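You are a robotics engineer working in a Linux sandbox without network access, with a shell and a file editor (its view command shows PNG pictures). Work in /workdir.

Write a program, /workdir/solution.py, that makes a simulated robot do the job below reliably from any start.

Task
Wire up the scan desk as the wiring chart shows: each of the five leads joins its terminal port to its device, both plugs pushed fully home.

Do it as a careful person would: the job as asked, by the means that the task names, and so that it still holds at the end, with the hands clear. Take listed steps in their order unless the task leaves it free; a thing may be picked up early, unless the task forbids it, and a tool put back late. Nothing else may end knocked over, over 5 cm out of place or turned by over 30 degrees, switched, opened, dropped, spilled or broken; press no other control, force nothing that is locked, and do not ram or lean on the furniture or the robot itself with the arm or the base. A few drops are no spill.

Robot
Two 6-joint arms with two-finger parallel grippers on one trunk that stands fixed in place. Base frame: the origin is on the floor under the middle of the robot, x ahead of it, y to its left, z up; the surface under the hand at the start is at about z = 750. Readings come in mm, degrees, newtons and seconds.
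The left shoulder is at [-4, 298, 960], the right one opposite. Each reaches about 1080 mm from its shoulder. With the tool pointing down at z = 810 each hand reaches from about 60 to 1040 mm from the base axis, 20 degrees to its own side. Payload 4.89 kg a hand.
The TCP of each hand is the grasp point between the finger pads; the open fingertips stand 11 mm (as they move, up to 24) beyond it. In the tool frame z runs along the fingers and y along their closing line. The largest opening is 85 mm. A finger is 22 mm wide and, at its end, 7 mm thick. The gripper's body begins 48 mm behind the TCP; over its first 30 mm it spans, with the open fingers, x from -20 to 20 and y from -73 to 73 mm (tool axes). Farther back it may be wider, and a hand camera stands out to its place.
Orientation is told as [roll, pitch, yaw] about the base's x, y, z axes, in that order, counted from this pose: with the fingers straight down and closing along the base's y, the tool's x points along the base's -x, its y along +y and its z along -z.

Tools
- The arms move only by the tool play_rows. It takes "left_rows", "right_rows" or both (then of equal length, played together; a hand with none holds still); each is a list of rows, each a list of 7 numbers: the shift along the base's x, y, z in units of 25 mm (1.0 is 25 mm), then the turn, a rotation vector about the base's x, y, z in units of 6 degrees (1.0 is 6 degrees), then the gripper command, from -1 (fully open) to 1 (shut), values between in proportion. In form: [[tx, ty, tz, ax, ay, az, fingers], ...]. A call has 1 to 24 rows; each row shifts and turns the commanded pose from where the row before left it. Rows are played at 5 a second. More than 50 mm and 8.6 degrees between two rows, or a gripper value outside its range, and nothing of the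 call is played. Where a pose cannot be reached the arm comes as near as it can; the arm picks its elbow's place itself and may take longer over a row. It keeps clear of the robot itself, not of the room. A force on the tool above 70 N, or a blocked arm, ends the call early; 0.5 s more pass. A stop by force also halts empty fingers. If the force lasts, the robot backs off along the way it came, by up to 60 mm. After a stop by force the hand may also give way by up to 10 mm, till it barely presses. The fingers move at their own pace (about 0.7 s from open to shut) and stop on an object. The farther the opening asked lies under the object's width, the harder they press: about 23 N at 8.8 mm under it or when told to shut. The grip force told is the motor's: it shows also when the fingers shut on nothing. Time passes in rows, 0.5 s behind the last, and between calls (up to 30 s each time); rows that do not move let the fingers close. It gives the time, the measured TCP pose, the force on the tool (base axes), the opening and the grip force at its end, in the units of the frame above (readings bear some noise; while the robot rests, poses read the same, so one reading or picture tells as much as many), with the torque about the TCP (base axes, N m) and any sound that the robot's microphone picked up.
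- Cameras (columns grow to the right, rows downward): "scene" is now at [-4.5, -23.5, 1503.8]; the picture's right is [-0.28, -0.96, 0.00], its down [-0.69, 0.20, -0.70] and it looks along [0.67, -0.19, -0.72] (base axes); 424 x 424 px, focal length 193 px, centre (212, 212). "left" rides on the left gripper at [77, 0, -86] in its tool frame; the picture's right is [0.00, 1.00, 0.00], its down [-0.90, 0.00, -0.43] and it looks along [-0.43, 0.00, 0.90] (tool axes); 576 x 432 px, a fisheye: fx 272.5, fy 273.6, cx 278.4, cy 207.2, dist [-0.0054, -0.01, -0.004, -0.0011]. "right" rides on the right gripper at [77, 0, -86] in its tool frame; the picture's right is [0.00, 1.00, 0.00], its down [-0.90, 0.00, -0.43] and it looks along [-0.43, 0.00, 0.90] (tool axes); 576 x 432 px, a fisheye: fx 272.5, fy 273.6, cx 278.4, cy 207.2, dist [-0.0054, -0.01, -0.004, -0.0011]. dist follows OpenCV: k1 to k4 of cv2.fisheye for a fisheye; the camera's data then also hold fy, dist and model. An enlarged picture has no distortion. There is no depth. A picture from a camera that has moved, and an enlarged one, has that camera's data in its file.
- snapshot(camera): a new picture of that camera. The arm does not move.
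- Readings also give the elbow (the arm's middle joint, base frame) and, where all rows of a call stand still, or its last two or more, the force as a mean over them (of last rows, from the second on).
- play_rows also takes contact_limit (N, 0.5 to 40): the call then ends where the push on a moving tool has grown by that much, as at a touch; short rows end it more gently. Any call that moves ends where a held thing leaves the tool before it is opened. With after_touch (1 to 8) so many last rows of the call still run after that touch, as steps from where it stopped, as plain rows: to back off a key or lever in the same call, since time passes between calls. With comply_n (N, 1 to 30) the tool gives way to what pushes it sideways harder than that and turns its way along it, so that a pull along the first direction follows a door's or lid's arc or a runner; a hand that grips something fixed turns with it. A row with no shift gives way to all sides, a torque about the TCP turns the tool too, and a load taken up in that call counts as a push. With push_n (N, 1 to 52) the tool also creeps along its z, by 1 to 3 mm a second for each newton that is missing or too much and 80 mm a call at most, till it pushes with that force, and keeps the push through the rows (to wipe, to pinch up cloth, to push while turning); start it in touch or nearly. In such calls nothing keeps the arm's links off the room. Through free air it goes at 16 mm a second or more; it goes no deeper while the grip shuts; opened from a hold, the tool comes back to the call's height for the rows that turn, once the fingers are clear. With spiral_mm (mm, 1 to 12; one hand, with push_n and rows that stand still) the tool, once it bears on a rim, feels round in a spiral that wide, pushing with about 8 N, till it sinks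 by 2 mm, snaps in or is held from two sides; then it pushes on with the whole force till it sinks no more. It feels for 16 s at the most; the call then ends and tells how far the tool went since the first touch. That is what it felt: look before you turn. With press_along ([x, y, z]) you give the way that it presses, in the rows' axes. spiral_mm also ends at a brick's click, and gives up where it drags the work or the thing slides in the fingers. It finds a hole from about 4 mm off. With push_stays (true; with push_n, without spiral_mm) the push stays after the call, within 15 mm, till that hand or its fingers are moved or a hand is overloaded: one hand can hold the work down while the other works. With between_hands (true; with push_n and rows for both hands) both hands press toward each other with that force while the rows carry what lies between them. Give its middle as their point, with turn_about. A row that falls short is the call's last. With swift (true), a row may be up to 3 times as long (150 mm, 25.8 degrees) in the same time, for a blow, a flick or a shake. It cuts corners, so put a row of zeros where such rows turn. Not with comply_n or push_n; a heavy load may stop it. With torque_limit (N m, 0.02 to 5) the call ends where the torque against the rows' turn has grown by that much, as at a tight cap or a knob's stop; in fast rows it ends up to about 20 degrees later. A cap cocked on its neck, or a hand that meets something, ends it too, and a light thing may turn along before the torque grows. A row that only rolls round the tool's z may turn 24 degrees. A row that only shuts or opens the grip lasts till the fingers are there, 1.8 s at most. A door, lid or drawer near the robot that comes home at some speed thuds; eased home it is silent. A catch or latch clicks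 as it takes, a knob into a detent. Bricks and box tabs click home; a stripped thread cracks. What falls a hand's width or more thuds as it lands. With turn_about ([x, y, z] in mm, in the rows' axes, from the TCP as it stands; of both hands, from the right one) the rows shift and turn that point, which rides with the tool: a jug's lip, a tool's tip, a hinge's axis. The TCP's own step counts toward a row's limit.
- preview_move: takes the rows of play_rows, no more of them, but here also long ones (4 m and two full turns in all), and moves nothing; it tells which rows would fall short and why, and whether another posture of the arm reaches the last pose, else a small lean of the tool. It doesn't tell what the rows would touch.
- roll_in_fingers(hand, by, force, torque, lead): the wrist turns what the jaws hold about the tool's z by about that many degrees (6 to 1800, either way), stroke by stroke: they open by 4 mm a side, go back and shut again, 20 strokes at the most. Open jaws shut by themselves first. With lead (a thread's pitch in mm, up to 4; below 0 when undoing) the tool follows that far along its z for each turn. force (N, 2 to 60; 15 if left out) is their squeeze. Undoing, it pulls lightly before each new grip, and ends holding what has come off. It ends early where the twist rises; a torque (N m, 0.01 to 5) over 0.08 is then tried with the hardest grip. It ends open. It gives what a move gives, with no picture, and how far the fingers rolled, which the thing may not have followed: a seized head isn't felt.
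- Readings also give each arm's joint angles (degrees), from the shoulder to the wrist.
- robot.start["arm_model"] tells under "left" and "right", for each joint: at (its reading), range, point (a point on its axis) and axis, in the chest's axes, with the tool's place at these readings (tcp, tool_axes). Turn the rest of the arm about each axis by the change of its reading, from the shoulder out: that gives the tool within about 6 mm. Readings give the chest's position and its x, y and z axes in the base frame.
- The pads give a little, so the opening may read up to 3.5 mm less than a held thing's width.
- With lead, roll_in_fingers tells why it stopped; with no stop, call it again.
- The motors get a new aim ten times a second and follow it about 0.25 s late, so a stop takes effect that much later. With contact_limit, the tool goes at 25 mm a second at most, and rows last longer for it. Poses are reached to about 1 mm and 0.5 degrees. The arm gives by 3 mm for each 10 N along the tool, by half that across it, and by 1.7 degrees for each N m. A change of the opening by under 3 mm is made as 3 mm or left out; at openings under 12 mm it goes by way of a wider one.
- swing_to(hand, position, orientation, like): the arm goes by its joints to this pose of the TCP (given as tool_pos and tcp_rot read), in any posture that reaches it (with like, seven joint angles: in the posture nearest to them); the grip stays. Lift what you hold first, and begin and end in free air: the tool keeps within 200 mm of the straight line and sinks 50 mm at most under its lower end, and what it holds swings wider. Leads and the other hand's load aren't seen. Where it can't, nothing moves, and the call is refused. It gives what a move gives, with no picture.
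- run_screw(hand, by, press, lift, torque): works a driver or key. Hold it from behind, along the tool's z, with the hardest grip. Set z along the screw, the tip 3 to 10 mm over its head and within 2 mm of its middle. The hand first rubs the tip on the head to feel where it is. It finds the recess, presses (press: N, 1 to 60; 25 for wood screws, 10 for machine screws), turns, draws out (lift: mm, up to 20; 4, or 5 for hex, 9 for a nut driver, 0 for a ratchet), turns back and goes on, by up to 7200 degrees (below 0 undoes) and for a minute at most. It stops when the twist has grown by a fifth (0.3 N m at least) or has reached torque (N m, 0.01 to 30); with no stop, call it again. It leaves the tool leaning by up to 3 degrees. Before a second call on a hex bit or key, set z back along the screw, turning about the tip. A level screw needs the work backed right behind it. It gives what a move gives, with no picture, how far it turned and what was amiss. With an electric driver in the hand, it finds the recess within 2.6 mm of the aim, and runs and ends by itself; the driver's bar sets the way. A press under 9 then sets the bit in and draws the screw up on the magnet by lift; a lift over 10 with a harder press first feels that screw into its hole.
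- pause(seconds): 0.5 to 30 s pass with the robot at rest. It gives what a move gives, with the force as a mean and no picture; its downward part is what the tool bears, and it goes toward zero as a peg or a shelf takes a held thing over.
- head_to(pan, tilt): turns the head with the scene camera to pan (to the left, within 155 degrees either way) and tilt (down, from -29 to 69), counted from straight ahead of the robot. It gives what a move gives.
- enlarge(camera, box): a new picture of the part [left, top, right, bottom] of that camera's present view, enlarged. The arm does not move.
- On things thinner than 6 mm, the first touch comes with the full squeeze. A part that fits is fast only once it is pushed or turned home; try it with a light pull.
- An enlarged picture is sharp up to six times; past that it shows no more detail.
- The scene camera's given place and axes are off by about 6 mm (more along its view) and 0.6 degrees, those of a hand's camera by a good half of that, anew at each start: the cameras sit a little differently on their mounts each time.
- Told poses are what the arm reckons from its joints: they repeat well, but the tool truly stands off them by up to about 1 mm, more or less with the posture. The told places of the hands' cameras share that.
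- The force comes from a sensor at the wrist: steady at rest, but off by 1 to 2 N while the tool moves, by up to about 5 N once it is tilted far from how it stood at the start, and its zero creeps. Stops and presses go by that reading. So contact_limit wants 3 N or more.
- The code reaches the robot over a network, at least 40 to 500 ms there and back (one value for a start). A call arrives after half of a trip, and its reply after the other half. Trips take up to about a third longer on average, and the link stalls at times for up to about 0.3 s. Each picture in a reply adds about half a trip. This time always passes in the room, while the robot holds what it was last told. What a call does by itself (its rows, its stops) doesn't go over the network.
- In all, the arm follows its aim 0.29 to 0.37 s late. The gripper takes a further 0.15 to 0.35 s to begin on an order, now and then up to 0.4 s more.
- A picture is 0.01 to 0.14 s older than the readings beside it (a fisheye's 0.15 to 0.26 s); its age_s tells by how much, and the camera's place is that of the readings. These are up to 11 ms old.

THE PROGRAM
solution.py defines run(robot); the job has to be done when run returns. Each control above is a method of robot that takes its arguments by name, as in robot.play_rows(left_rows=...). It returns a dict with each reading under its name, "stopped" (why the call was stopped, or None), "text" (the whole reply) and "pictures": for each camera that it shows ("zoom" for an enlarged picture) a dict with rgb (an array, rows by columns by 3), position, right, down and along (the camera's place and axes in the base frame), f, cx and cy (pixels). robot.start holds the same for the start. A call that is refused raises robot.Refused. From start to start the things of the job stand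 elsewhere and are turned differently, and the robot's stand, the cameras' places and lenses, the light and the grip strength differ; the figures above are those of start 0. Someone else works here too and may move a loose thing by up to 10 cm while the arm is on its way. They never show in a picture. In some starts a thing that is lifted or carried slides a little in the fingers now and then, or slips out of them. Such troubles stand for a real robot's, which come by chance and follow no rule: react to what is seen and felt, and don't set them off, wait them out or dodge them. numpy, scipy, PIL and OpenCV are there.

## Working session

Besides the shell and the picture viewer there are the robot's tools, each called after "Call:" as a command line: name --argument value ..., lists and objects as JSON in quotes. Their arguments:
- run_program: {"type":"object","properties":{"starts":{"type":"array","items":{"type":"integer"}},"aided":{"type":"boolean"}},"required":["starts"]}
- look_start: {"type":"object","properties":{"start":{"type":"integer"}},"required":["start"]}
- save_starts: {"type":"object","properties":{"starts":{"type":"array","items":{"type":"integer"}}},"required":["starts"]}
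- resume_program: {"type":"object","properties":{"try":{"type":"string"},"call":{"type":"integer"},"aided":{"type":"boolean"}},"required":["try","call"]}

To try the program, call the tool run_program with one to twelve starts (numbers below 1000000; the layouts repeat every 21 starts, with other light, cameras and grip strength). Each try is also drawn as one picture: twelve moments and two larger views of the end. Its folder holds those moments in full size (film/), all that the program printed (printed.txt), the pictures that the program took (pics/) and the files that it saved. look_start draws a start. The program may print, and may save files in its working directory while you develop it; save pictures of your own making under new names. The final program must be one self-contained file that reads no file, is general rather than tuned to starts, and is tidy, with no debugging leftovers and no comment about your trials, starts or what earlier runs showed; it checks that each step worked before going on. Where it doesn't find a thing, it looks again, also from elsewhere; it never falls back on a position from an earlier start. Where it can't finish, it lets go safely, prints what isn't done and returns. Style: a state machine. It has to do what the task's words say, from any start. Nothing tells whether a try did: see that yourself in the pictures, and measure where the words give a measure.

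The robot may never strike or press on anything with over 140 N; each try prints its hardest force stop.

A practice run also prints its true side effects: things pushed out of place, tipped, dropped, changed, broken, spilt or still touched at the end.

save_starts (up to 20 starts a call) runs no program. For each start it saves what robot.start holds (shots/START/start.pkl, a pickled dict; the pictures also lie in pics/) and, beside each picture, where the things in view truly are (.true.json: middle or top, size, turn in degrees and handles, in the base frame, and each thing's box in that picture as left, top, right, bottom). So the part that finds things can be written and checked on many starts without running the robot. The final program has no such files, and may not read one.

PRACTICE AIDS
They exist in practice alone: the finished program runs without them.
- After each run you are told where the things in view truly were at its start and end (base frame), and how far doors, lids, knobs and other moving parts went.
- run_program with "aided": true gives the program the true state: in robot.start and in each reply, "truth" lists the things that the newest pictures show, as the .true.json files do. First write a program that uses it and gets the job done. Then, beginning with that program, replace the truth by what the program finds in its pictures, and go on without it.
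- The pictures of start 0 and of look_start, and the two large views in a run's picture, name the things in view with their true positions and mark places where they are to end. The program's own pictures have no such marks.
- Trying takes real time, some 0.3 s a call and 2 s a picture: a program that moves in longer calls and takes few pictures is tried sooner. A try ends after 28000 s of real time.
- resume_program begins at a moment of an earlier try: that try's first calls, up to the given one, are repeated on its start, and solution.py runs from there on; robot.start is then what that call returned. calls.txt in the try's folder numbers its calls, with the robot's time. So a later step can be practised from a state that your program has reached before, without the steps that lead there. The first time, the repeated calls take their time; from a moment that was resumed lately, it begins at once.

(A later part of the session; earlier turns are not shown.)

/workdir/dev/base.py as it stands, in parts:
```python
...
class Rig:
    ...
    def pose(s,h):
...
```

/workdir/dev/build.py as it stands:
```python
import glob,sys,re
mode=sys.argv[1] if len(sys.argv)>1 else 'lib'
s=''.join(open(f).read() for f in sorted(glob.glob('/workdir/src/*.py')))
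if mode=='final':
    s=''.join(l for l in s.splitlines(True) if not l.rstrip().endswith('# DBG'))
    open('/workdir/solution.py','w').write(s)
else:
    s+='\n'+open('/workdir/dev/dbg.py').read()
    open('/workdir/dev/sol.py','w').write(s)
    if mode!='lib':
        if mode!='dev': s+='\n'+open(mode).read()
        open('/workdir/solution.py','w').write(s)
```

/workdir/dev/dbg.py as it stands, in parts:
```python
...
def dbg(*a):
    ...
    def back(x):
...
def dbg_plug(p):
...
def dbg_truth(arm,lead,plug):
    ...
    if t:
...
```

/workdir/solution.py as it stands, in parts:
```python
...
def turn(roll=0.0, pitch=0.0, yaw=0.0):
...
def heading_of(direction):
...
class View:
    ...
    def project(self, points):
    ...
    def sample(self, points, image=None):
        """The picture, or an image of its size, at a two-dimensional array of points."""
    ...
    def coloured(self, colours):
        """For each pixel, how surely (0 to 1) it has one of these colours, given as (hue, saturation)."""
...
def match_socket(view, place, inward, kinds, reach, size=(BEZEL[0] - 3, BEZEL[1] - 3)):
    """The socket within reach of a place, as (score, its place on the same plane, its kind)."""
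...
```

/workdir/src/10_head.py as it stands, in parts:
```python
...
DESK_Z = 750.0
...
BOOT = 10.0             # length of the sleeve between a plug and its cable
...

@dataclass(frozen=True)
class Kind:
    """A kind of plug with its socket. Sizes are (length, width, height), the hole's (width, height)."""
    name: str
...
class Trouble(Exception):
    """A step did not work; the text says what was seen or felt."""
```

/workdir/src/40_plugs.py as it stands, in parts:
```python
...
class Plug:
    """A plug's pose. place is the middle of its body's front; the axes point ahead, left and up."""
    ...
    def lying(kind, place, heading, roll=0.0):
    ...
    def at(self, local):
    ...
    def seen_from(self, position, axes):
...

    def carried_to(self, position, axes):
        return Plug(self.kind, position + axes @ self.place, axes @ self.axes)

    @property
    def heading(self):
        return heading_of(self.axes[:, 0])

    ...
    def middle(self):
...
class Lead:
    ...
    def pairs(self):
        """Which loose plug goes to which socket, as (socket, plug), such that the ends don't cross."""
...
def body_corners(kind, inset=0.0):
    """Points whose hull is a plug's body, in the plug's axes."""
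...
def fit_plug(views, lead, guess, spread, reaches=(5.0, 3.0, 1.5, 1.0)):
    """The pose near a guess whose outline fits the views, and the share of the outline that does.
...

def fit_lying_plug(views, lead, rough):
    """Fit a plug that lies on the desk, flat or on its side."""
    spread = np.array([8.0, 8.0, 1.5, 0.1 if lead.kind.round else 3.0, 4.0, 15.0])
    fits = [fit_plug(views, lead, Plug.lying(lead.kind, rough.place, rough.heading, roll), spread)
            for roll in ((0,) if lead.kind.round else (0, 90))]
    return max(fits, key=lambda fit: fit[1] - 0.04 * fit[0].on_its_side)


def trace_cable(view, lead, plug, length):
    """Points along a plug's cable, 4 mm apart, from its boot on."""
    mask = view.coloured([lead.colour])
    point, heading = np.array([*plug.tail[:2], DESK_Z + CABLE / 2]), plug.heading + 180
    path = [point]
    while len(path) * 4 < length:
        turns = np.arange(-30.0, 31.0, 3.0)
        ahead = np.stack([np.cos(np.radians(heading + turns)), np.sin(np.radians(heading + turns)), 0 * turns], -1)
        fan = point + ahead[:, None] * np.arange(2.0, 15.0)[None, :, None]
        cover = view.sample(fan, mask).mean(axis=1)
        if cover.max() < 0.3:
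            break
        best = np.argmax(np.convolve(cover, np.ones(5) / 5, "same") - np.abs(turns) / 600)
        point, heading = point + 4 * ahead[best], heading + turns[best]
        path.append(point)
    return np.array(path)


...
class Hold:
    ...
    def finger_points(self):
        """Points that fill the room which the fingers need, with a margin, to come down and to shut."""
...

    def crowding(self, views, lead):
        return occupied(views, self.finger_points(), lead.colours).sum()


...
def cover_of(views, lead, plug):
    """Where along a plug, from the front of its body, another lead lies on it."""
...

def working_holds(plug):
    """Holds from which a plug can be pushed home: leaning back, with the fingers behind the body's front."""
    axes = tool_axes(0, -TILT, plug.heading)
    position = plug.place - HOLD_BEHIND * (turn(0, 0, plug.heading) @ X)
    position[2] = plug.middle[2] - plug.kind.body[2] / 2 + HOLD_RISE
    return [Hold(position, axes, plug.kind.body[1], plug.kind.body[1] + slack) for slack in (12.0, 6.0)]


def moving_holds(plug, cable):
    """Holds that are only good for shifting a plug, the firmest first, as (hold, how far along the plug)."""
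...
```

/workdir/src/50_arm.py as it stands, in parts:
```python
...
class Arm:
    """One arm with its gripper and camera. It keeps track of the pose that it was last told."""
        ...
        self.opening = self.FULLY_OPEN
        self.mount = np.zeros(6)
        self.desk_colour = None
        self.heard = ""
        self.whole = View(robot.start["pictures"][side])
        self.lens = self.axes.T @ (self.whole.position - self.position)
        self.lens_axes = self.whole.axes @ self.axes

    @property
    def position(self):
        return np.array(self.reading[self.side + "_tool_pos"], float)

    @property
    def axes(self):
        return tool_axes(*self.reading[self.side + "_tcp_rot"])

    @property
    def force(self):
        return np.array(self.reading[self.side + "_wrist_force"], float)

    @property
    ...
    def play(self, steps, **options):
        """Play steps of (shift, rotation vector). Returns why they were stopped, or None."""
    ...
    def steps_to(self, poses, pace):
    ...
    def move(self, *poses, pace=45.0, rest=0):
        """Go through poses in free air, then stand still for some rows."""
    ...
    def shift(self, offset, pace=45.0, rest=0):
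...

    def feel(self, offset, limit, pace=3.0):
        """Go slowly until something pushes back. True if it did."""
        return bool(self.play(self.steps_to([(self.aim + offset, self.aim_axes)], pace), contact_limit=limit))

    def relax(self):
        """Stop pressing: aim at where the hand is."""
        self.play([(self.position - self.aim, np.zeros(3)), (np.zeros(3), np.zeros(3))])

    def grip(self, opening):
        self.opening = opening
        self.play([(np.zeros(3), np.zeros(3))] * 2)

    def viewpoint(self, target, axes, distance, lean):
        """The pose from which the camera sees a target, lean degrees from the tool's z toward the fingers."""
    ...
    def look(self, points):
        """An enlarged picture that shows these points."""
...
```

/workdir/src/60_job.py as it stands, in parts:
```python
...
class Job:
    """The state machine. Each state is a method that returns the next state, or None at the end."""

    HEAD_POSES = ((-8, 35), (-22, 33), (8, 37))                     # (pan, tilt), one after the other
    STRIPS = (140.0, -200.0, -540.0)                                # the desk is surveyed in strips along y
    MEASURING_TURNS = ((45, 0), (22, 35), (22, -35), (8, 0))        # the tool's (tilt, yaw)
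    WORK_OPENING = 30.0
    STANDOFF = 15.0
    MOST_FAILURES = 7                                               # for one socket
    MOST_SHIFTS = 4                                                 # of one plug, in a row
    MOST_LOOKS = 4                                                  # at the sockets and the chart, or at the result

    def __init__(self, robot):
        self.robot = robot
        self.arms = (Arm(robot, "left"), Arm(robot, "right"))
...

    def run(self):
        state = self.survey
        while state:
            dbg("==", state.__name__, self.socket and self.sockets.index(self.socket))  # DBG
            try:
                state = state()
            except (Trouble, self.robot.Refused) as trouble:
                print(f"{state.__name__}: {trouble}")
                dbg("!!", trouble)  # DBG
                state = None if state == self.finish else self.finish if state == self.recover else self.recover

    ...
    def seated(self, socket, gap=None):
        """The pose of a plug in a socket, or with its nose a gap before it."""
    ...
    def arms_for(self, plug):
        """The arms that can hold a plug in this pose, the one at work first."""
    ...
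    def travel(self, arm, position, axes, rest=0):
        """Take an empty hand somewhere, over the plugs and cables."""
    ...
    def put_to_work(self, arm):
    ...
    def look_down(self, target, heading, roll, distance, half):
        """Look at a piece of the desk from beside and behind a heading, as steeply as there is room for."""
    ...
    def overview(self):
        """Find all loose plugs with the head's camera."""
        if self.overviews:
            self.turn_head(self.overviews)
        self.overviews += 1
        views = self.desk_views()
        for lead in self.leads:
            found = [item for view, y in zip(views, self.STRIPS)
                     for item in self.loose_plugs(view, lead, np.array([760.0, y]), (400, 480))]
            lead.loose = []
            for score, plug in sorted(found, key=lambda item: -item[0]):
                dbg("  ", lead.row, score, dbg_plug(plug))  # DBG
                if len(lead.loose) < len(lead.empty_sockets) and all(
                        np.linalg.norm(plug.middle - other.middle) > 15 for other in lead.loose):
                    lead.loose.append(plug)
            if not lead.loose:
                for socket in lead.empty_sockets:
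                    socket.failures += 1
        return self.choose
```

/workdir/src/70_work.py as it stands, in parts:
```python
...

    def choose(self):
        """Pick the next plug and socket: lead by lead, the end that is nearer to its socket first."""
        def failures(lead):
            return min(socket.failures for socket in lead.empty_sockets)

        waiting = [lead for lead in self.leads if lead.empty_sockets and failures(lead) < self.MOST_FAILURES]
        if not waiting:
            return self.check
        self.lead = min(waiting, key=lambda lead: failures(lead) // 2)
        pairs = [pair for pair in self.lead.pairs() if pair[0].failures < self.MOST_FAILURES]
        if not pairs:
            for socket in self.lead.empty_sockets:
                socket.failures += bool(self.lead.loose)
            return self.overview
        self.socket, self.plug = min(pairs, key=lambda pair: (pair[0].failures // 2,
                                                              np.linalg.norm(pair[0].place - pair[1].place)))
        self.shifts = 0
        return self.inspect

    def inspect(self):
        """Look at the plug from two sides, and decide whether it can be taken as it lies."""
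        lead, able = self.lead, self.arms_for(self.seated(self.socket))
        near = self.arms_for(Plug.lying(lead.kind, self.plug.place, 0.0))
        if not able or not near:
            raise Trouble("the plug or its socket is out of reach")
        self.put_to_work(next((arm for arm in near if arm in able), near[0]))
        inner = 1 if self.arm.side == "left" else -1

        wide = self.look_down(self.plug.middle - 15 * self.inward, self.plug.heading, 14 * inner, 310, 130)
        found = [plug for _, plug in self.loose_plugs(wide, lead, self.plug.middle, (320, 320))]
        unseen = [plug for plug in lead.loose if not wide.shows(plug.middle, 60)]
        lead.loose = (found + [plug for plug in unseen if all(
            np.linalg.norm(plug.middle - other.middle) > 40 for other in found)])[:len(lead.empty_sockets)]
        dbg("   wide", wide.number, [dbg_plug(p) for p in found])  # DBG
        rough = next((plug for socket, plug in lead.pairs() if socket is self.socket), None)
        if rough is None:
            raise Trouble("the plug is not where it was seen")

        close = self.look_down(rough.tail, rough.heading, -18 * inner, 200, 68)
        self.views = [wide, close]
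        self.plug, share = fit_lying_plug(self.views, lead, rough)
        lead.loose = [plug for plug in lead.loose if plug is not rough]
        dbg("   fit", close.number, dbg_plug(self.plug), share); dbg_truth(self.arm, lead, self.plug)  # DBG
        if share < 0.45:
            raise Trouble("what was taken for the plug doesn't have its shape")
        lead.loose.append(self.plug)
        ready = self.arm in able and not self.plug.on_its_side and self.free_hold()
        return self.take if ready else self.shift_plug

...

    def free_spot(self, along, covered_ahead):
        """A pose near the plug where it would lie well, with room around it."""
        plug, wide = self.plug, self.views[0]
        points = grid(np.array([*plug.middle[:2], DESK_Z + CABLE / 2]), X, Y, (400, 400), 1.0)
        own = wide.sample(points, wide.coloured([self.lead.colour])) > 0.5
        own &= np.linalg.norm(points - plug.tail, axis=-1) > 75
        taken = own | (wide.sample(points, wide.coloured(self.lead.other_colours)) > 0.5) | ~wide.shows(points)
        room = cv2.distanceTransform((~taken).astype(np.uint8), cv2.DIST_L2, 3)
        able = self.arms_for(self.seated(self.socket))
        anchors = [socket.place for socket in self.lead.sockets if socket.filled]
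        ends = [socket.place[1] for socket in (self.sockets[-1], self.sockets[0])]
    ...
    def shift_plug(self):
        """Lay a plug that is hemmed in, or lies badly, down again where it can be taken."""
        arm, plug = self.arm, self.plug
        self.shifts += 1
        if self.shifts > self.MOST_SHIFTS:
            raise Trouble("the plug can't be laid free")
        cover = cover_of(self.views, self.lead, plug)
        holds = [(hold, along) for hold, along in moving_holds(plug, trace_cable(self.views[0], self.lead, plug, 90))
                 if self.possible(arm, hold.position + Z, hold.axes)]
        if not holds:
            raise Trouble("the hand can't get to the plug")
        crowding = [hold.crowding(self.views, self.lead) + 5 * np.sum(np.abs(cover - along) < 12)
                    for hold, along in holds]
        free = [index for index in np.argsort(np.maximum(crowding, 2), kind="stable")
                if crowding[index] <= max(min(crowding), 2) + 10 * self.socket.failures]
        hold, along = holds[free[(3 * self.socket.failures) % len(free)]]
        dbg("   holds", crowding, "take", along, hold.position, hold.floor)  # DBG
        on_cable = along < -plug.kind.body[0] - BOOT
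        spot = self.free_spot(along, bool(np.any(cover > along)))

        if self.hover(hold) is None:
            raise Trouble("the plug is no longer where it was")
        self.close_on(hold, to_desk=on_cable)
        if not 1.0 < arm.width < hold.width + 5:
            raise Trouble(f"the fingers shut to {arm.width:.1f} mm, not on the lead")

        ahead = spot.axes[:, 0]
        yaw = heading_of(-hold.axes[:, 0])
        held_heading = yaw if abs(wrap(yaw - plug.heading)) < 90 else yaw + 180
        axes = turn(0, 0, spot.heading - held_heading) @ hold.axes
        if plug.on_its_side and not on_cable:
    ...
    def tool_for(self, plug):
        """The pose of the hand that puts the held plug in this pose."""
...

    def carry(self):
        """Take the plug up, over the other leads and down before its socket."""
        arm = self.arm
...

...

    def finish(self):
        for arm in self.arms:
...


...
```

```bash
cd /workdir && python - <<'EOF'
import re
def sub(f,a,b,cnt=1):
    s=open(f).read(); assert a in s,(f,a); open(f,'w').write(s.replace(a,b,cnt))
def between(f,a,b,new):
    s=open(f).read(); i=s.index(a); j=s.index(b,i) if b else len(s); open(f,'w').write(s[:i]+new+s[j:])
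f='src/40_plugs.py'
between(f,'def fit_lying_plug','def trace_cable','''def fit_lying_plug(views, lead, rough):
    """Fit a plug that lies flat or on its side: right on the desk, unless it is plainly propped up."""
    free = np.array([8.0, 8.0, 1.5, 0.1 if lead.kind.round else 3.0, 4.0, 15.0])
    fits = [fit_plug(views, lead, Plug.lying(lead.kind, rough.place, rough.heading, roll), free)
            for roll in ((0,) if lead.kind.round else (0, 90))]
    plug, share = max(fits, key=lambda fit: fit[1] - 0.04 * fit[0].on_its_side)
    flat = Plug.lying(lead.kind, plug.place, plug.heading, 90 * plug.on_its_side)
    if plug.on_its_side or plug.middle[2] - flat.middle[2] > 1.8 or plug.axes[2, 2] < np.cos(np.radians(7)):
        return plug, share
    return fit_plug(views, lead, flat, ON_THE_DESK, (2.0, 1.0))[0], share


''')
between(f,'    def crowding(self, views, lead):','def working_holds','''
class Clutter:
    """Where the leads lie around one plug, going by their colours in views from two sides."""

    def __init__(self, views, plug, own, leads):
        self.views, self.plug, self.own, self.leads = views, plug, own, leads
        self.half_height = plug.kind.body[1 if plug.on_its_side else 2] / 2
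        self.outlines = [np.zeros(view.rgb.shape[:2], np.uint8) for view in views]
        for view, outline in zip(views, self.outlines):
            corners = view.project(plug.at(body_corners(plug.kind, -1.0)))
            cv2.fillConvexPoly(outline, cv2.convexHull(np.round(corners).astype(np.int32)), 1)

    def occupied(self, points, leads):
        """Which points lie within one of these leads. Only a lead that hangs from a socket can be high up."""
        on_plug = np.array([view.sample(points[None], outline)[0] > 0
                            for view, outline in zip(self.views, self.outlines)])
        hidden = on_plug & (points[:, 2] < self.plug.middle[2] + self.half_height)
        found = np.zeros(len(points), bool)
        for lead in leads:
            seen = np.array([view.sample(points[None], view.coloured([lead.colour]))[0] > 0.5 for view in self.views])
            if lead is self.own:
                seen &= ~on_plug
            possible = points[:, 2] < DESK_Z + 20
            for socket in lead.sockets:
                possible |= socket.filled & (np.linalg.norm(points - socket.place, axis=1) < 190)
            found |= possible & seen.any(axis=0) & (seen | hidden).all(axis=0)
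        return found

    def crowding(self, hold):
        return int(self.occupied(hold.finger_points(), self.leads).sum())

    def cover(self, height):
        """Where along the plug, from the front of its body, another lead passes over it within some height."""
        kind = self.plug.kind
        along = np.arange(-kind.body[0] - BOOT, kind.tip[0], 1.0)
        tops = np.where((along < 0) & (along > -kind.body[0]), self.half_height, 2.5)
        others = [lead for lead in self.leads if lead is not self.own]
        return along[np.any([self.occupied(self.plug.at(along[:, None] * X) + (tops + rise)[:, None] * Z, others)
                             for rise in np.arange(0.0, height + 1, 2.0)], axis=0)]


''')
sub(f,'''    @property
    def colours(self):
        return [self.colour, *self.other_colours]

''','')
sub(f,'''    def carried_to(self, position, axes):
        return Plug(self.kind, position + axes @ self.place, axes @ self.axes)
''','''    def carried_to(self, position, axes):
        return Plug(self.kind, position + axes @ self.place, axes @ self.axes)

    def angle_to(self, other):
        return float(np.degrees(Rotation.from_matrix(self.axes.T @ other.axes).magnitude()))
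''')
sub('src/10_head.py','''

@dataclass(frozen=True)''','''
# How far a plug may be from where it is expected: along its own three axes, and about them.
ON_THE_DESK = np.array([2.0, 2.0, 0.05, 0.1, 0.1, 3.0])
IN_THE_FINGERS = np.array([4.0, 1.0, 4.0, 0.1, 8.0, 1.0])
IN_A_SOCKET = np.array([5.0, 1.0, 0.3, 0.5, 1.0, 2.0])


@dataclass(frozen=True)''')
f='src/50_arm.py'
between(f,'    def feel(self','    def grip(','''    def feel(self, offset, limit, pace=3.0):
        """Go slowly until something pushes back. True if it did; the aim then stays where the hand got to."""
        start, axes = self.aim, self.aim_axes
        touched = self.play(self.steps_to([(start + offset, axes)], pace), contact_limit=limit)
        if touched:
            self.aim, self.aim_axes = start + offset * ((self.position - start) @ offset) / (offset @ offset), axes
        return bool(touched)

    def relax(self):
        """Stop pressing: aim at where the hand is."""
        self.play([(self.position - self.aim, np.zeros(3)), (np.zeros(3), np.zeros(3))])

''')
f='src/60_job.py'
between(f,'    WORK_OPENING','    def run(self)','''    WORK_OPENING = 50.0                                             # the fingers are then out of the camera's way
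    STANDOFF = 24.0                                                 # from here the hole shows over the plug's nose
    POKES = ((0, 0), (0, 2), (0, -2), (2, 0), (-2, 0), (0, 4), (0, -4))     # (left, up) from where the hole is seen
    MOST_FAILURES = 7                                               # for one socket
    MOST_SHIFTS = 4                                                 # of one plug, in a row
    MOST_LOOKS = 4                                                  # at the sockets and the chart, or at the result

    def __init__(self, robot):
        self.robot = robot
        self.arms = (Arm(robot, "left"), Arm(robot, "right"))
        self.scene = self.desk_colour = self.chart = None
        self.sockets, self.leads = [], []
        self.inward = X                                             # into the sockets
        self.looks = self.overviews = self.checks = self.shifts = self.pokes = 0
        # What is being worked on:
        self.arm = self.arms[1]
        self.lead = self.socket = self.plug = self.clutter = self.hold = self.hole = None
        self.held = None                                            # the plug in the tool's axes
        self.held_look = None                                       # the same by its outline alone, to tell a slip by

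''')
sub(f,'''            try:
                state = state()''','''            if self.arm.reading["time"] > DBG_TIME and state == self.choose: state = self.finish  # DBG
            try:
                state = state()''')
f='src/70_work.py'
between(f,'    def choose(self):','    def inspect(self):','''    def choose(self):
        """Pick the next plug and socket, such that its cable won't come to hang over plugs that are still loose."""
        def cost(task):
            lead, socket, plug = task
            buried = sum(abs(other.middle[1] - socket.place[1]) < 30 for each in self.leads for other in each.loose
                         if other is not plug)
            return (buried + 0.6 * socket.failures + 0.1 * self.leads.index(lead) + 0.3 * (lead is not self.lead)
                    + np.linalg.norm(socket.place - plug.place) / 1000)

        waiting = [socket for socket in self.sockets if not socket.filled and socket.failures < self.MOST_FAILURES]
        if not waiting:
            return self.check
        tasks = [(lead, socket, plug) for lead in self.leads for socket, plug in lead.pairs() if socket in waiting]
        if not tasks:
            for socket in waiting:
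                socket.failures += 1
            return self.overview
        self.lead, self.socket, self.plug = min(tasks, key=cost)
        self.shifts = self.pokes = 0
        return self.inspect

''')
between(f,'        self.views = [wide, close]','    def free_spot(','''        self.plug, share = fit_lying_plug([wide, close], lead, rough)
        lead.loose = [plug for plug in lead.loose if plug is not rough]
        dbg("   fit", close.number, dbg_plug(self.plug), share); dbg_truth(self.arm, lead, self.plug)  # DBG
        if share < 0.45:
            raise Trouble("what was taken for the plug doesn't have its shape")
        lead.loose.append(self.plug)
        self.clutter = Clutter([wide, close], self.plug, lead, self.leads)
        self.hold = self.free_hold() if self.arm in able else None
        return self.take if self.hold else self.shift_plug

    def free_hold(self):
        """A working hold on the plug for which there is room, or None."""
        plug, cover = self.plug, self.clutter.cover(36)
        dbg("   cover", cover, [self.clutter.crowding(h) for h in working_holds(self.plug)], [bool(self.possible(self.arm, h.position, h.axes)) for h in working_holds(self.plug)])  # DBG
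        if plug.on_its_side or abs(plug.heading) > 70 or np.any(cover > -plug.kind.body[0]):
            return None
        return next((hold for hold in working_holds(plug) if self.clutter.crowding(hold) <= 2
                     and self.possible(self.arm, hold.position, hold.axes)), None)

    def hover(self, hold):
        """Stop over a hold and make sure that the plug is still there. Returns how far it lies from its place."""
        self.arm.opening = self.WORK_OPENING
        self.travel(self.arm, hold.position + 45 * Z, hold.axes, rest=2)
        view = self.arm.look(self.plug.at(body_corners(self.plug.kind, -14.0)))
        plug, share = fit_plug([view], self.lead, self.plug, ON_THE_DESK, (3.0, 1.5, 1.0))
        dbg("   hover", view.number, dbg_plug(plug), share)  # DBG
        if share < 0.4 or np.linalg.norm(plug.middle - self.plug.middle) > 3:
            raise Trouble("the plug is no longer where it was")
        return plug.middle - self.plug.middle

    def close_on(self, hold, to_desk=False):
        """Come down to a hold, feeling for things in the way, and shut the fingers."""
        arm = self.arm
        arm.opening = hold.opening
        arm.move((hold.position + 30 * Z, hold.axes), rest=1)
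        touched = arm.feel(-24 * Z, 6.0, pace=5.0) or arm.feel(-(9 if to_desk else 6) * Z, 3.5, pace=1.5)
        if touched:
            if arm.position[2] - hold.position[2] > 2.0:
                raise Trouble("the fingers met something on their way down")
            arm.shift(0.6 * Z)
        elif to_desk:
            arm.shift(2 * Z)
        arm.grip(0.0)

    def take(self):
        """Grip the plug for plugging in, and see how it sits between the fingers."""
        arm, plug = self.arm, self.plug
        self.hold.position += self.hover(self.hold)
        self.close_on(self.hold)
        # The pads have centred the plug and squared it up.
        pitch = -np.degrees(np.arcsin(plug.axes[2, 0]))
        self.held = Plug(plug.kind, plug.place, turn(0, pitch, heading_of(-arm.axes[:, 0]))).seen_from(
            arm.position, arm.axes)
        self.held.place[1] = 0.0
        self.lead.loose = [other for other in self.lead.loose if other is not plug]
        view = self.look_at_held()
        self.held = self.fit_held(view, self.held, ON_THE_DESK)
        self.held_look = self.fit_held(view, self.held, IN_THE_FINGERS)
        return self.press if self.depth(plug.nose) > 2 and plug.place[2] > DESK_Z + 30 else self.carry

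''')
sub(f,'plug, wide = self.plug, self.views[0]','plug, wide = self.plug, self.clutter.views[0]')
sub(f,'''        cover = cover_of(self.views, self.lead, plug)
        holds = [(hold, along) for hold, along in moving_holds(plug, trace_cable(self.views[0], self.lead, plug, 90))
                 if self.possible(arm, hold.position + Z, hold.axes)]''','''        cover, cable = self.clutter.cover(4), trace_cable(self.clutter.views[0], self.lead, plug, 90)
        holds = [(hold, along) for hold, along in moving_holds(plug, cable)
                 if self.possible(arm, hold.position + Z, hold.axes)]''')
sub(f,'''[hold.crowding(self.views, self.lead) + 5 * np.sum(np.abs(cover - along) < 12)
                    for hold, along in holds]''','''[self.clutter.crowding(hold) + 5 * np.sum(np.abs(cover - along) < 12) for hold, along in holds]''')
sub(f,'dbg("   holds", crowding, "take"','dbg("   holds", list(map(int, crowding)), "take"')
sub(f,'''        if self.hover(hold) is None:
            raise Trouble("the plug is no longer where it was")
''','''        hold.position += self.hover(hold)
''')
between(f,'    def carry(self):','    def finish(self):','''    def lift_to(self, goal):
        """Take the held plug up, over the other leads and down to a pose."""
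        arm = self.arm
        poses = [self.held.carried_to(arm.aim, arm.aim_axes), Plug(goal.kind, goal.place.copy(), goal.axes)]
        for plug in poses:
            plug.place -= max(self.depth(plug.nose) + 45, 0) * self.inward
            plug.place[2] = self.socket.place[2] + 22
        arm.move((arm.aim + 15 * Z, arm.aim_axes), *map(self.tool_for, (*poses, goal)), pace=20.0, rest=2)

    def carry(self):
        self.lift_to(self.seated(self.socket, self.STANDOFF))
        return self.aim

    def look_at_held(self, *also):
        arm = self.arm
        if abs(arm.width - self.held.kind.body[1]) > 1.5:
            raise Trouble(f"the fingers are {arm.width:.1f} mm apart, which is not the plug's width")
        plug = self.held.carried_to(arm.position, arm.axes)
        return arm.look(np.vstack([plug.at(body_corners(plug.kind, -12.0)), *also]))

    def fit_held(self, view, guess, spread):
        """The plug's pose in the tool's axes, near a guess in the same axes."""
        arm = self.arm
        plug, share = fit_plug([view], self.lead, guess.carried_to(arm.position, arm.axes), spread)
        dbg("   held", view.number, "guess", dbg_plug(guess.carried_to(arm.position, arm.axes)), "fit", dbg_plug(plug), share); dbg_truth(arm, self.lead, plug)  # DBG
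        if share < 0.4:
            raise Trouble("the plug is not seen well between the fingers")
        return plug.seen_from(arm.position, arm.axes)

    def aim(self):
        """See the plug and the hole in one picture, and allow for a slip in the fingers."""
        socket, before = self.socket, self.held_look
        view = self.look_at_held(socket.place + 10 * Z)
        score, hole, _ = match_socket(view, socket.place, self.inward, [socket.kind], 2.5,
                                      np.array(socket.kind.hole) + 4)
        self.hole = hole if score > 0.92 and np.linalg.norm(hole - socket.place) < 1.5 else socket.place
        now = self.fit_held(view, before, IN_THE_FINGERS)
        slip, sight = now.middle - before.middle, before.middle - self.arm.lens
        across = np.linalg.norm(np.cross(slip, sight)) / np.linalg.norm(sight)
        dbg("   hole", score, hole - socket.place, "slip", slip, across, now.angle_to(before))  # DBG
        if across > 0.8 or np.linalg.norm(slip) > 3.0 or now.angle_to(before) > 4.0:
            self.held = self.held.seen_from(before.place, before.axes).carried_to(now.place, now.axes)
            self.held_look = now
        return self.line_up

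    def line_up(self):
        """Bring the plug's nose right before the hole, going by where the hand really is."""
        arm, goal = self.arm, self.seated(self.socket, 2.5)
        left, up = self.POKES[self.pokes]
        goal.place += self.hole - self.socket.place + left * goal.axes[:, 1] + up * Z
        position, axes = self.tool_for(goal)
        arm.move((position - 3 * self.inward, axes), pace=6.0, rest=1)
        arm.shift(position - arm.position, rest=1)
        dbg("   off", self.held.carried_to(arm.position, arm.axes).nose - self.hole, "poke", self.pokes)  # DBG
        return self.press

    def press(self):
        """Push in small steps until the plug snaps home. If it meets the plate instead, draw back and aim again."""
        arm, zero = self.arm, self.arm.force
        arm.heard = ""
        for step in (5.0, *[1.5] * 12):
            arm.play([(step / 2 * self.inward, np.zeros(3))] * 2)
            depth = self.depth(self.held.carried_to(arm.position, arm.axes).nose)
            force = (zero - arm.force) @ self.inward
            dbg("   push", depth, force)  # DBG
            if "snap" in arm.heard:
                return self.release
            if force > (25 if depth > 3 else 13):
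                break
        arm.shift(arm.position - arm.aim - (depth + self.STANDOFF) * self.inward, pace=5.0, rest=2)
        self.pokes += 1
        if self.pokes == len(self.POKES):
            raise Trouble("the plug doesn't go into the hole")
        return self.aim

    def release(self):
        """Give the plug a last push and let go of it."""
        arm = self.arm
        arm.play([(1.2 * self.inward, np.zeros(3))])
        dbg("   pressed nose", self.held.carried_to(arm.position, arm.axes).nose - self.socket.place)  # DBG
        arm.relax()
        self.socket.filled, self.held = True, None
        arm.grip(self.socket.kind.body[1] + 9)
        arm.shift(-45 * arm.aim_axes[:, 2], pace=15.0)
        return self.choose

    # -- states: after trouble, and at the end

    def recover(self):
        """Lay back what the hand holds and get clear, then start over with the plug."""
        arm = self.arm
        if not self.leads:
            return self.survey if self.looks < self.MOST_LOOKS else self.finish
        if self.socket:
            self.socket.failures += 1
        if self.held:
            plug = self.held.carried_to(arm.position, arm.axes)
            if arm.width > 2 and plug.place[2] > DESK_Z + 20:
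                plug = Plug.lying(plug.kind, self.plug.place - max(self.depth(self.plug.nose) + 20, 0) * self.inward,
                                  self.plug.heading)
                self.lift_to(Plug(plug.kind, plug.place + 15 * Z, plug.axes))
                arm.feel(-15 * Z, 4.0)
            self.lead.loose.append(Plug.lying(plug.kind, plug.place, plug.heading))
            self.held = None
        if arm.opening == 0:
            arm.grip(max(arm.width + 8, 14.0))
        arm.shift(-40 * arm.aim_axes[:, 2], pace=15.0)
        return self.choose

    def see_seated(self, lead, socket):
        """The plug that is seen in a socket, or None."""
        seat = self.seated(socket)
        self.put_to_work(self.arms_for(seat)[0])
        for roll in (0, 15, -15):
            view = self.look_down(seat.middle, 0.0, roll, 200, 40)
            plug, share = fit_plug([view], lead, seat, IN_A_SOCKET, (8.0, 5.0, 3.0, 1.5, 1.0))
            dbg("   seated", view.number, self.sockets.index(socket), plug.place - seat.place, dbg_plug(plug), share); dbg_truth(self.arm, lead, plug)  # DBG
            if share > 0.45:
                return plug
        return None

    def check(self):
        """Look at every socket: its plug has to be fully home. What isn't is done again."""
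        self.checks += 1
        for socket in self.sockets[::-1] if self.arm.side == "right" else self.sockets:
            lead = next(lead for lead in self.leads if socket in lead.sockets)
            plug = self.see_seated(lead, socket)
            socket.filled = plug is not None and self.depth(plug.place) > -2.0
            if plug and not socket.filled and self.checks < self.MOST_LOOKS:
                self.lead, self.socket, self.plug, self.pokes = lead, socket, plug, 0
                self.hold = working_holds(plug)[0]
                return self.take
        open_sockets = [socket for socket in self.sockets if not socket.filled and socket.failures < self.MOST_FAILURES]
        return self.overview if open_sockets and self.checks < self.MOST_LOOKS else self.finish

''')
sub('src/60_job.py','''            if not lead.loose:
                for socket in lead.empty_sockets:
                    socket.failures += 1
''','')
EOF
echo "DBG_TIME=800" >> dev/dbg.py; python dev/build.py dev && python -c "import ast;ast.parse(open('/workdir/solution.py').read())" && python -m pyflakes solution.py 2>/dev/null | head
```

```text
(no output)
```

```bash
cd /workdir && python - <<'EOF'
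f='src/70_work.py'; s=open(f).read()
a='''        for plug in poses:
            plug.place -= max('''
assert a in s
s=s.replace(a,'''        clear = arm.aim - max(self.depth(poses[0].nose) + 3, 0) * self.inward
'''+a)
s=s.replace('''        arm.move((arm.aim + 15 * Z, arm.aim_axes), *map(self.tool_for, (*poses, goal)), pace=20.0, rest=2)''','''        arm.move((clear, arm.aim_axes), (clear + 15 * Z, arm.aim_axes), *map(self.tool_for, (*poses, goal)),
                 pace=20.0, rest=2)''')
open(f,'w').write(s)
EOF
python dev/build.py dev
```

```text
(no output)
```

Call:
run_program --starts '[0,1,3,5]' --aided true

```text
start 0: the program ran to its end; ended at 858 s after 580 calls; force stops 0; side effects: none; picture: runs/014_start0/film.png
truly, at the start (base frame, mm): green lead middle [646.0, -17.0, 752.0]; green plug middle [785.0, 14.0, 755.0], turned -91.0 degrees; green plug middle [784.0, -52.0, 755.0], turned -91.0 degrees; blue lead middle [724.0, -22.0, 756.0]; blue plug middle [869.0, -18.0, 755.0], turned -102.0 degrees; blue plug middle [856.0, -83.0, 755.0], turned -102.0 degrees; red lead middle [721.0, -179.0, 752.0]; red plug middle [860.0, -212.0, 755.0], turned -117.0 degrees; red plug middle [830.0, -271.0, 755.0], turned -117.0 degrees; yellow lead middle [704.0, -471.0, 752.0]; yellow plug middle [786.0, -364.0, 756.0], turned -60.0 degrees; yellow plug middle [845.0, -412.0, 756.0], turned -52.0 degrees; purple lead middle [699.0, -504.0, 754.0]; purple plug middle [844.0, -505.0, 756.0], turned -105.0 degrees; purple plug middle [828.0, -574.0, 755.0], turned -103.0 degrees
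truly, at the end (base frame, mm): green lead middle [778.0, -29.0, 770.0]; green plug middle [900.0, 124.0, 793.0], turned -90.0 degrees; green plug middle [900.0, -185.0, 794.0], turned -91.0 degrees; blue lead middle [760.0, -82.0, 770.0]; blue plug middle [900.0, -21.0, 793.0], turned -90.0 degrees; blue plug middle [900.0, -140.0, 793.0], turned -90.0 degrees; red lead middle [737.0, -209.0, 760.0]; red plug middle [899.0, -232.0, 793.0], turned -85.0 degrees; red plug middle [830.0, -271.0, 755.0], turned -114.0 degrees; yellow lead middle [702.0, -474.0, 752.0]; yellow plug middle [786.0, -363.0, 756.0], turned -55.0 degrees; yellow plug middle [838.0, -411.0, 756.0], turned -45.0 degrees; purple lead middle [732.0, -398.0, 762.0]; purple plug middle [902.0, -320.0, 793.0], turned -90.0 degrees; purple plug middle [780.0, -598.0, 756.0], turned -164.0 degrees
press: the plug doesn't go into the hole
aim: the plug is not seen well between the fingers
press: the right arm fell short of its aim
press: the plug doesn't go into the hole
press: the plug doesn't go into the hole
Not done: 1 plug(s) of the lead in row 3 of the chart.
Not done: 2 plug(s) of the lead in row 4 of the chart.
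Not done: 1 plug(s) of the lead in row 5 of the chart.

start 1: the program ran to its end; ended at 831 s after 598 calls; force stops 0; side effects: none; picture: runs/014_start1/film.png
truly, at the start (base frame, mm): green lead middle [662.0, 104.0, 752.0]; green plug middle [804.0, 98.0, 755.0], turned -106.0 degrees; green plug middle [786.0, 34.0, 755.0], turned -106.0 degrees; blue lead middle [675.0, -154.0, 752.0]; blue plug middle [799.0, -82.0, 755.0], turned -72.0 degrees; red lead middle [690.0, -293.0, 752.0]; red plug middle [806.0, -227.0, 755.0], turned -76.0 degrees; red plug middle [842.0, -290.0, 755.0], turned -79.0 degrees; yellow lead middle [724.0, -439.0, 752.0]; yellow plug middle [868.0, -445.0, 756.0], turned -106.0 degrees; yellow plug middle [850.0, -509.0, 756.0], turned -106.0 degrees; purple lead middle [683.0, -609.0, 752.0]; purple plug middle [828.0, -612.0, 755.0], turned -104.0 degrees; purple plug middle [811.0, -676.0, 755.0], turned -105.0 degrees
truly, at the end (base frame, mm): green lead middle [770.0, -68.0, 766.0]; green plug middle [900.0, 75.0, 793.0], turned -89.0 degrees; green plug middle [886.0, -234.0, 757.0], turned -116.0 degrees; blue lead middle [764.0, -135.0, 766.0]; blue plug middle [900.0, -70.0, 793.0], turned -90.0 degrees; blue plug middle [900.0, -190.0, 793.0], turned -91.0 degrees; red lead middle [769.0, -417.0, 760.0]; red plug middle [890.0, -282.0, 755.0], turned -58.0 degrees; red plug middle [900.0, -460.0, 793.0], turned -89.0 degrees; yellow lead middle [768.0, -443.0, 767.0]; yellow plug middle [902.0, -325.0, 793.0], turned -90.0 degrees; yellow plug middle [902.0, -568.0, 793.0], turned -87.0 degrees; purple lead middle [767.0, -571.0, 761.0]; purple plug middle [876.0, -381.0, 756.0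], turned -40.0 degrees; purple plug middle [901.0, -692.0, 793.0], turned -90.0 degrees
press: the plug doesn't go into the hole
shift_plug: the fingers met something on their way down
aim: the plug is not seen well between the fingers
release: the right arm fell short of its aim

start 3: the program ran to its end; ended at 874 s after 593 calls; force stops 0; side effects: none; picture: runs/014_start3/film.png
truly, at the start (base frame, mm): green lead middle [702.0, 61.0, 752.0]; green plug middle [844.0, 72.0, 755.0], turned -99.0 degrees; green plug middle [833.0, 7.0, 755.0], turned -99.0 degrees; blue lead middle [663.0, -123.0, 754.0]; blue plug middle [819.0, -59.0, 755.0], turned -82.0 degrees; blue plug middle [775.0, -137.0, 755.0], turned -70.0 degrees; red lead middle [699.0, -219.0, 754.0]; red plug middle [832.0, -165.0, 755.0], turned -74.0 degrees; red plug middle [839.0, -228.0, 755.0], turned -83.0 degrees; yellow lead middle [693.0, -329.0, 752.0]; yellow plug middle [836.0, -305.0, 756.0], turned -94.0 degrees; yellow plug middle [831.0, -371.0, 756.0], turned -95.0 degrees; purple lead middle [642.0, -538.0, 752.0]; purple plug middle [787.0, -544.0, 755.0], turned -106.0 degrees; purple plug middle [769.0, -607.0, 755.0], turned -106.0 degrees
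truly, at the end (base frame, mm): green lead middle [776.0, -29.0, 770.0]; green plug middle [901.0, 124.0, 793.0], turned -90.0 degrees; green plug middle [898.0, -185.0, 793.0], turned -91.0 degrees; blue lead middle [762.0, -85.0, 766.0]; blue plug middle [897.0, -19.0, 793.0], turned -93.0 degrees; blue plug middle [900.0, -140.0, 793.0], turned -91.0 degrees; red lead middle [762.0, -322.0, 768.0]; red plug middle [897.0, -230.0, 793.0], turned -91.0 degrees; red plug middle [898.0, -409.0, 792.0], turned -93.0 degrees; yellow lead middle [768.0, -390.0, 767.0]; yellow plug middle [902.0, -275.0, 793.0], turned -91.0 degrees; yellow plug middle [901.0, -516.0, 793.0], turned -93.0 degrees; purple lead middle [757.0, -505.0, 762.0]; purple plug middle [861.0, -322.0, 755.0], turned -51.0 degrees; purple plug middle [899.0, -642.0, 793.0], turned -91.0 degrees
press: the right arm was stopped: stopped in row 7 (right hand): the held thing left the tool; the commanded pose is now the measured one
inspect: what was taken for the plug doesn't have its shape
inspect: what was taken for the plug doesn't have its shape
inspect: what was taken for the plug doesn't have its shape
press: the plug doesn't go into the hole
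Not done: 1 plug(s) of the lead in row 5 of the chart.

start 5: the program ran to its end; ended at 814 s after 478 calls; force stops 0; side effects: none; picture: runs/014_start5/film.png
truly, at the start (base frame, mm): green lead middle [600.0, -34.0, 749.0]; green plug middle [741.0, -27.0, 755.0], turned -101.0 degrees; green plug middle [729.0, -92.0, 755.0], turned -101.0 degrees; blue lead middle [704.0, -98.0, 754.0]; blue plug middle [850.0, -62.0, 755.0], turned -112.0 degrees; blue plug middle [825.0, -123.0, 755.0], turned -112.0 degrees; red lead middle [671.0, -254.0, 752.0]; red plug middle [820.0, -237.0, 755.0], turned -95.0 degrees; red plug middle [797.0, -302.0, 755.0], turned -95.0 degrees; yellow lead middle [722.0, -389.0, 752.0]; yellow plug middle [865.0, -366.0, 756.0], turned -91.0 degrees; yellow plug middle [858.0, -432.0, 756.0], turned -96.0 degrees; purple lead middle [600.0, -508.0, 749.0]; purple plug middle [740.0, -472.0, 755.0], turned -88.0 degrees; purple plug middle [742.0, -536.0, 755.0], turned -88.0 degrees
truly, at the end (base frame, mm): green lead middle [771.0, -69.0, 768.0]; green plug middle [900.0, 75.0, 793.0], turned -90.0 degrees; green plug middle [884.0, -244.0, 759.0], turned -122.0 degrees; blue lead middle [770.0, -167.0, 767.0]; blue plug middle [899.0, -70.0, 793.0], turned -91.0 degrees; blue plug middle [900.0, -190.0, 793.0], turned -90.0 degrees; red lead middle [712.0, -265.0, 752.0]; red plug middle [887.0, -278.0, 755.0], turned -95.0 degrees; red plug middle [798.0, -303.0, 755.0], turned -88.0 degrees; yellow lead middle [717.0, -498.0, 762.0]; yellow plug middle [801.0, -381.0, 756.0], turned -71.0 degrees; yellow plug middle [902.0, -567.0, 793.0], turned -93.0 degrees; purple lead middle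 [639.0, -494.0, 752.0]; purple plug middle [780.0, -487.0, 756.0], turned -91.0 degrees; purple plug middle [774.0, -520.0, 756.0], turned -87.0 degrees
aim: the plug is not seen well between the fingers
shift_plug: the plug can't be laid free
press: the plug doesn't go into the hole
press: the right arm fell short of its aim
Not done: 1 plug(s) of the lead in row 3 of the chart.
Not done: 1 plug(s) of the lead in row 4 of the chart.
Not done: 2 plug(s) of the lead in row 5 of the chart.
```

```bash
cd /workdir && cat > dev/sum.py <<'EOF'
import sys,re
# sum.py run : one line per attempt
for d in sys.argv[1:]:
    print('#####',d); t=0; out=''
    for l in open('/workdir/runs/'+d+'/log.txt'):
        l=l.rstrip()
        if l.startswith('    .'):
            t=float(l.split()[1])
            if 'pop' in l: out+=' POP'
            if 'thud' in l: out+=' THUD'
            if 'left the tool' in l: out+=' LOST'
        elif l.startswith('== inspect'): out+='\n%4d s%s'%(t,l.split()[2]) if not out.endswith('>') else ''
        elif l.startswith('   wide'): out+=' v'+l.split()[1]
        elif l.startswith('   fit'):
            a=re.findall(r'-?\d+\.\d+',l); out+=' (%.0f %.0f %.0f r%.0f p%.0f h%.0f %s)'%(*map(float,a[:6]),a[6])
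        elif l.startswith('   holds'): out+=' shift@'+l.split('take ')[1].split('.')[0]+('H' if l.endswith('8.50') else '')+'>'
        elif l.startswith('   spot'): pass
        elif l.startswith('== take'): out+=' take'
        elif l.startswith('   hole'):
            m=re.search(r'slip (\[.*\]) (\S+) (\S+)',l); out+=' a(%.1f,%.0f)'%(float(m.group(2)),float(m.group(3)))
        elif l.startswith('   push'): last=l.split()[1:]
        elif l.startswith('== aim') and out.endswith(')') and ' a(' in out[-12:]: out+='x%.0f'%float(last[0])
        elif l.startswith('   pressed'): out+=' OK'+l.split('nose')[1]
        elif l.startswith('!!'): out+=' !!'+l[3:45]
        elif l.startswith(('== overview','== check')): out+='\n%4d %s'%(t,l.split()[1])
        elif l.startswith('   seated'): out+=' %s:%s/%s'%(l.split()[2],l.split()[3][1:],l.split()[-1])
    print(out)
EOF
python dev/sum.py 014_start0 014_start1 014_start3 014_start5
```

```text
##### 014_start0

  52 overview
  65 s2 v23 (870 -85 755 r-0 p-0 h-12 0.89) take a(0.4,0) OK [9.3 0.1 0.3]
 110 s4 v28 (872 -218 755 r-0 p-0 h-27 0.89) take a(0.7,2)x2 a(0.3,0)x2 a(0.2,0)x2 a(0.7,2)x2 a(0.5,0) OK [9.5 -2.1 0.2]
 192 s0 v37 (799 14 755 r-0 p0 h-3 0.67) shift@-102> v40 (797 58 753 r8 p0 h13 0.83) take a(0.5,4) OK [12.1 -0.2 -1.6]
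 260 s1 v45 (884 -20 755 r-0 p0 h-10 0.88) take a(0.5,1) OK [9.5 0.8 -0.6]
 297 s3 v50 (803 -64 755 r0 p0 h-33 0.79) shift@-14> v53 (802 -87 755 r-0 p0 h-41 0.71) take a(0.2,2) OK [12.1 0.8 -0.3]
 365 s9 v58 (840 -576 756 r-0 p0 h-12 0.91) take a(0.5,2)x14 a(2.9,4)x13 a(1.7,2)x13 a(0.7,3)x13 a(5.5,2)x11 a(1.8,5)x7 a(3.4,5) !!the plug doesn't go into the hole
 539 s6 v69 (861 -503 756 r-0 p-0 h8 0.90) take !!the plug is not seen well between the fing
 568 s9 v74 (836 -576 756 r0 p0 h-14 0.91) take a(3.2,5) !!the right arm fell short of its aim
 617 s6 v79 (853 -502 756 r0 p-0 h6 0.91) take a(0.2,1) OK [13.7 0.1 0.1]
 658 s8 v84 (854 -404 758 r2 p0 h38 0.82) take a(0.3,1)x-2 a(0.4,1)x-2 a(0.1,1)x-3 a(0.4,1)x-2 a(0.2,1)x6 a(0.2,1)x-2 a(0.1,1) !!the plug doesn't go into the hole
 748 s8 v95 (852 -402 756 r-0 p-0 h42 0.80) take a(0.3,1)x1 a(0.5,1)x1 a(0.1,0)x1 a(0.5,1)x1 a(0.1,0)x9 a(0.8,0)x-0 a(0.1,0) !!the plug doesn't go into the hole
##### 014_start1

  53 overview
  67 s2 v24 (831 -142 755 r0 p-0 h13 0.84) take a(0.3,0) OK [10.0 0.7 -0.9]
 112 s1 v29 (813 -78 755 r0 p-0 h16 0.83) take a(0.3,0) OK [10.1 0.4 -0.8]
 147 s8 v34 (863 -512 756 r-0 p0 h-16 0.75) take a(0.3,0)x1 a(0.5,0)x1 a(0.6,0)x1 a(0.6,0)x1 a(0.5,0)x10 a(0.5,0)x0 a(0.3,0) !!the plug doesn't go into the hole
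 250 s5 v45 (882 -446 756 r-0 p-0 h-1 0.77) take a(0.2,1) OK [13.9 -0.2 -1.2]
 289 s7 v50 (857 -287 755 r-0 p0 h11 0.72) take a(0.2,0)x1 a(0.2,0)x1 a(0.5,1) OK [10.3 0.6 -1.0]
 344 s4 v57 (820 -219 756 r7 p1 h37 0.81) shift@-32H> !!the fingers met something on their way dow
 359 s0 v60 (819 94 755 r-0 p0 h-16 0.72) take a(0.4,1) OK [11.1 0.7 -0.7]
 400 s9 v65 (825 -679 756 r0 p-0 h-15 0.92) take a(0.4,0) OK [14.4 -0.0 -0.9]
 444 s6 v70 (841 -615 756 r0 p-0 h-14 0.91) take !!the plug is not seen well between the fing
 473 s4 v75 (820 -219 755 r-0 p0 h36 0.77) shift@-54> v78 (827 -234 755 r-0 p0 h31 0.82) take a(0.2,0) OK [10.3 -0.0 -0.8] POP
 531 s3 v83 (800 30 755 r-0 p0 h-14 0.58) take a(0.5,2)x12 a(0.3,1)x4 a(0.4,1) OK [13.0 0.1 -1.6] POP
 609 s8 v90 (868 -510 756 r0 p0 h-18 0.75) take a(0.5,2) OK [14.0 0.3 -1.1] POP
 647 s6 v95 (835 -614 756 r0 p0 h-15 0.90) take a(0.4,1) OK [14.9 0.5 -1.3] POP !!the right arm fell short of its aim
 689 check 9:0.4/0.85 8:-1.1/0.14 8:-1.2/0.13 8:-1.5/0.06 7:-2.1/0.90 take POP a(0.4,0) OK [9.2 -0.2 1.2]
 735 overview
 740 s8 v111 (896 -569 756 r0 p0 h-25 0.77) take a(0.1,1)x1 a(0.4,1)x1 a(0.2,0)x1 a(0.3,1)x1 a(0.1,1) OK [13.3 -1.5 -0.7]
##### 014_start3

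  51 overview
  64 s2 v23 (788 -134 755 r0 p0 h20 0.89) take a(0.4,0)x0 a(0.4,0)x0 a(0.3,0)x-0 a(0.3,0) OK [8.1 1.6 1.0]
 137 s5 v31 (848 -307 756 r0 p-0 h-4 0.81) take a(0.3,0)x-1 a(0.1,0)x-0 a(0.1,0)x-1 a(0.2,0) OK [11.6 1.3 0.7]
 199 s8 v39 (843 -373 756 r0 p0 h-4 0.83) take a(0.4,0)x-0 a(0.2,0) OK [12.2 1.2 0.4]
 248 s7 v45 (853 -228 755 r-0 p-0 h4 0.90) take a(0.3,1)x0 a(0.3,0)x0 a(0.1,0)x-0 a(0.2,0) OK [8.2 2.1 0.7]
 314 s4 v53 (846 -160 755 r0 p0 h31 0.85) shift@-46> v56 (854 -187 755 r0 p-0 h26 0.89) take a(0.3,1)x1 a(0.6,1)x1 a(0.5,1)x0 a(0.3,1) OK [9.3 2.2 0.4]
 405 s0 v64 (857 69 755 r-0 p0 h-9 0.79) take a(0.3,2) OK [8.5 -0.2 0.8]
 446 s3 v69 (847 4 755 r0 p0 h-9 0.74) take a(0.3,2) OK [8.7 0.3 0.4]
 491 s1 v74 (834 -58 755 r0 p0 h8 0.89) take a(0.2,1)x1 a(0.1,1)x1 a(0.1,1)x1 a(0.2,0) OK [8.5 2.1 0.9]
 556 s9 v82 (781 -612 756 r-0 p-0 h-16 0.92) take a(0.2,0) OK [13.5 0.1 0.5]
 598 s6 v87 (812 -539 756 r-0 p-0 h-2 0.92) take a(0.4,3) OK [12.9 0.3 0.2]
 640 check 9:-1.3/0.77 8:-0.8/0.85 7:-1.6/0.90 6:-5.4/0.94 take LOST !!the right arm was stopped: stopped in row 
 679 s6 v98 (928 -333 756 r0 p-0 h3 0.24) !!what was taken for the plug doesn't have i
 685 overview
 690 s6 v103 (923 -329 756 r0 p-0 h7 0.22) !!what was taken for the plug doesn't have i
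 706 overview
 711 s6 v108 (926 -326 756 r0 p0 h7 0.21) !!what was taken for the plug doesn't have i
 727 overview
 732 check 9:-1.1/0.85 8:0.6/0.90 7:-1.7/0.90 6:-6.6/0.93 take POP a(5.3,4)x1 a(0.5,0)x9 a(0.8,1)x2 a(0.5,0)x10 a(0.7,1)x2 a(0.4,1) !!the plug doesn't go into the hole
##### 014_start5

  61 overview
  74 s2 v23 (838 -128 755 r-0 p-0 h-22 0.89) take a(0.3,0) OK [10.7 0.5 -0.5]
 126 s8 v28 (871 -433 756 r0 p0 h-5 0.80) take a(0.5,1)x1 a(0.3,1)x1 a(0.2,1)x1 a(0.3,1) OK [14.0 1.5 -0.4]
 206 s0 v36 (756 -30 755 r7 p-1 h-11 0.79) shift@-50> v39 (756 -1 755 r-0 p0 h-4 0.74) take a(0.5,1) OK [10.6 -0.2 -0.7]
 280 s9 v44 (755 -535 756 r0 p-0 h2 0.92) shift@-84> v47 (744 -531 756 r0 p-0 h-34 0.93) take !!the plug is not seen well between the fing
 344 s9 v52 (748 -516 756 r-0 p0 h7 0.61) shift@-25H> v55 (746 -517 756 r-0 p-0 h8 0.66) shift@-28H> v58 (690 -512 756 r0 p-0 h-180 0.55) shift@-13H> v61 (722 -480 757 r-0 p4 h55 0.78) shift@-19H> v64 (734 -505 756 r-0 p0 h29 0.74) !!the plug can't be laid free
 452 s1 v66 (864 -67 755 r0 p0 h-26 0.89) take a(0.4,1) OK [10.7 0.5 -0.8]
 496 s4 v71 (834 -238 755 r-0 p-0 h-6 0.89) shift@-11> v74 (845 -257 755 r-0 p-0 h-0 0.89) take a(0.4,1)x2 a(0.2,0)x1 a(0.3,1)x2 a(0.1,0) OK [10.4 2.1 -0.3] POP
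 601 s3 v82 (767 -170 754 r7 p5 h-66 0.88) take a(0.3,1) OK [12.4 0.2 -1.7] POP
 647 s5 v87 (848 -400 756 r-0 p0 h38 0.68) take a(0.2,3)x-1 a(0.3,1)x-1 a(0.2,1)x-1 a(0.1,1)x7 a(0.1,1)x-1 a(0.1,1)x-2 a(0.5,1) !!the plug doesn't go into the hole
 755 s6 v98 (791 -481 756 r-0 p-0 h15 0.93) take a(0.9,7) !!the right arm fell short of its aim
```

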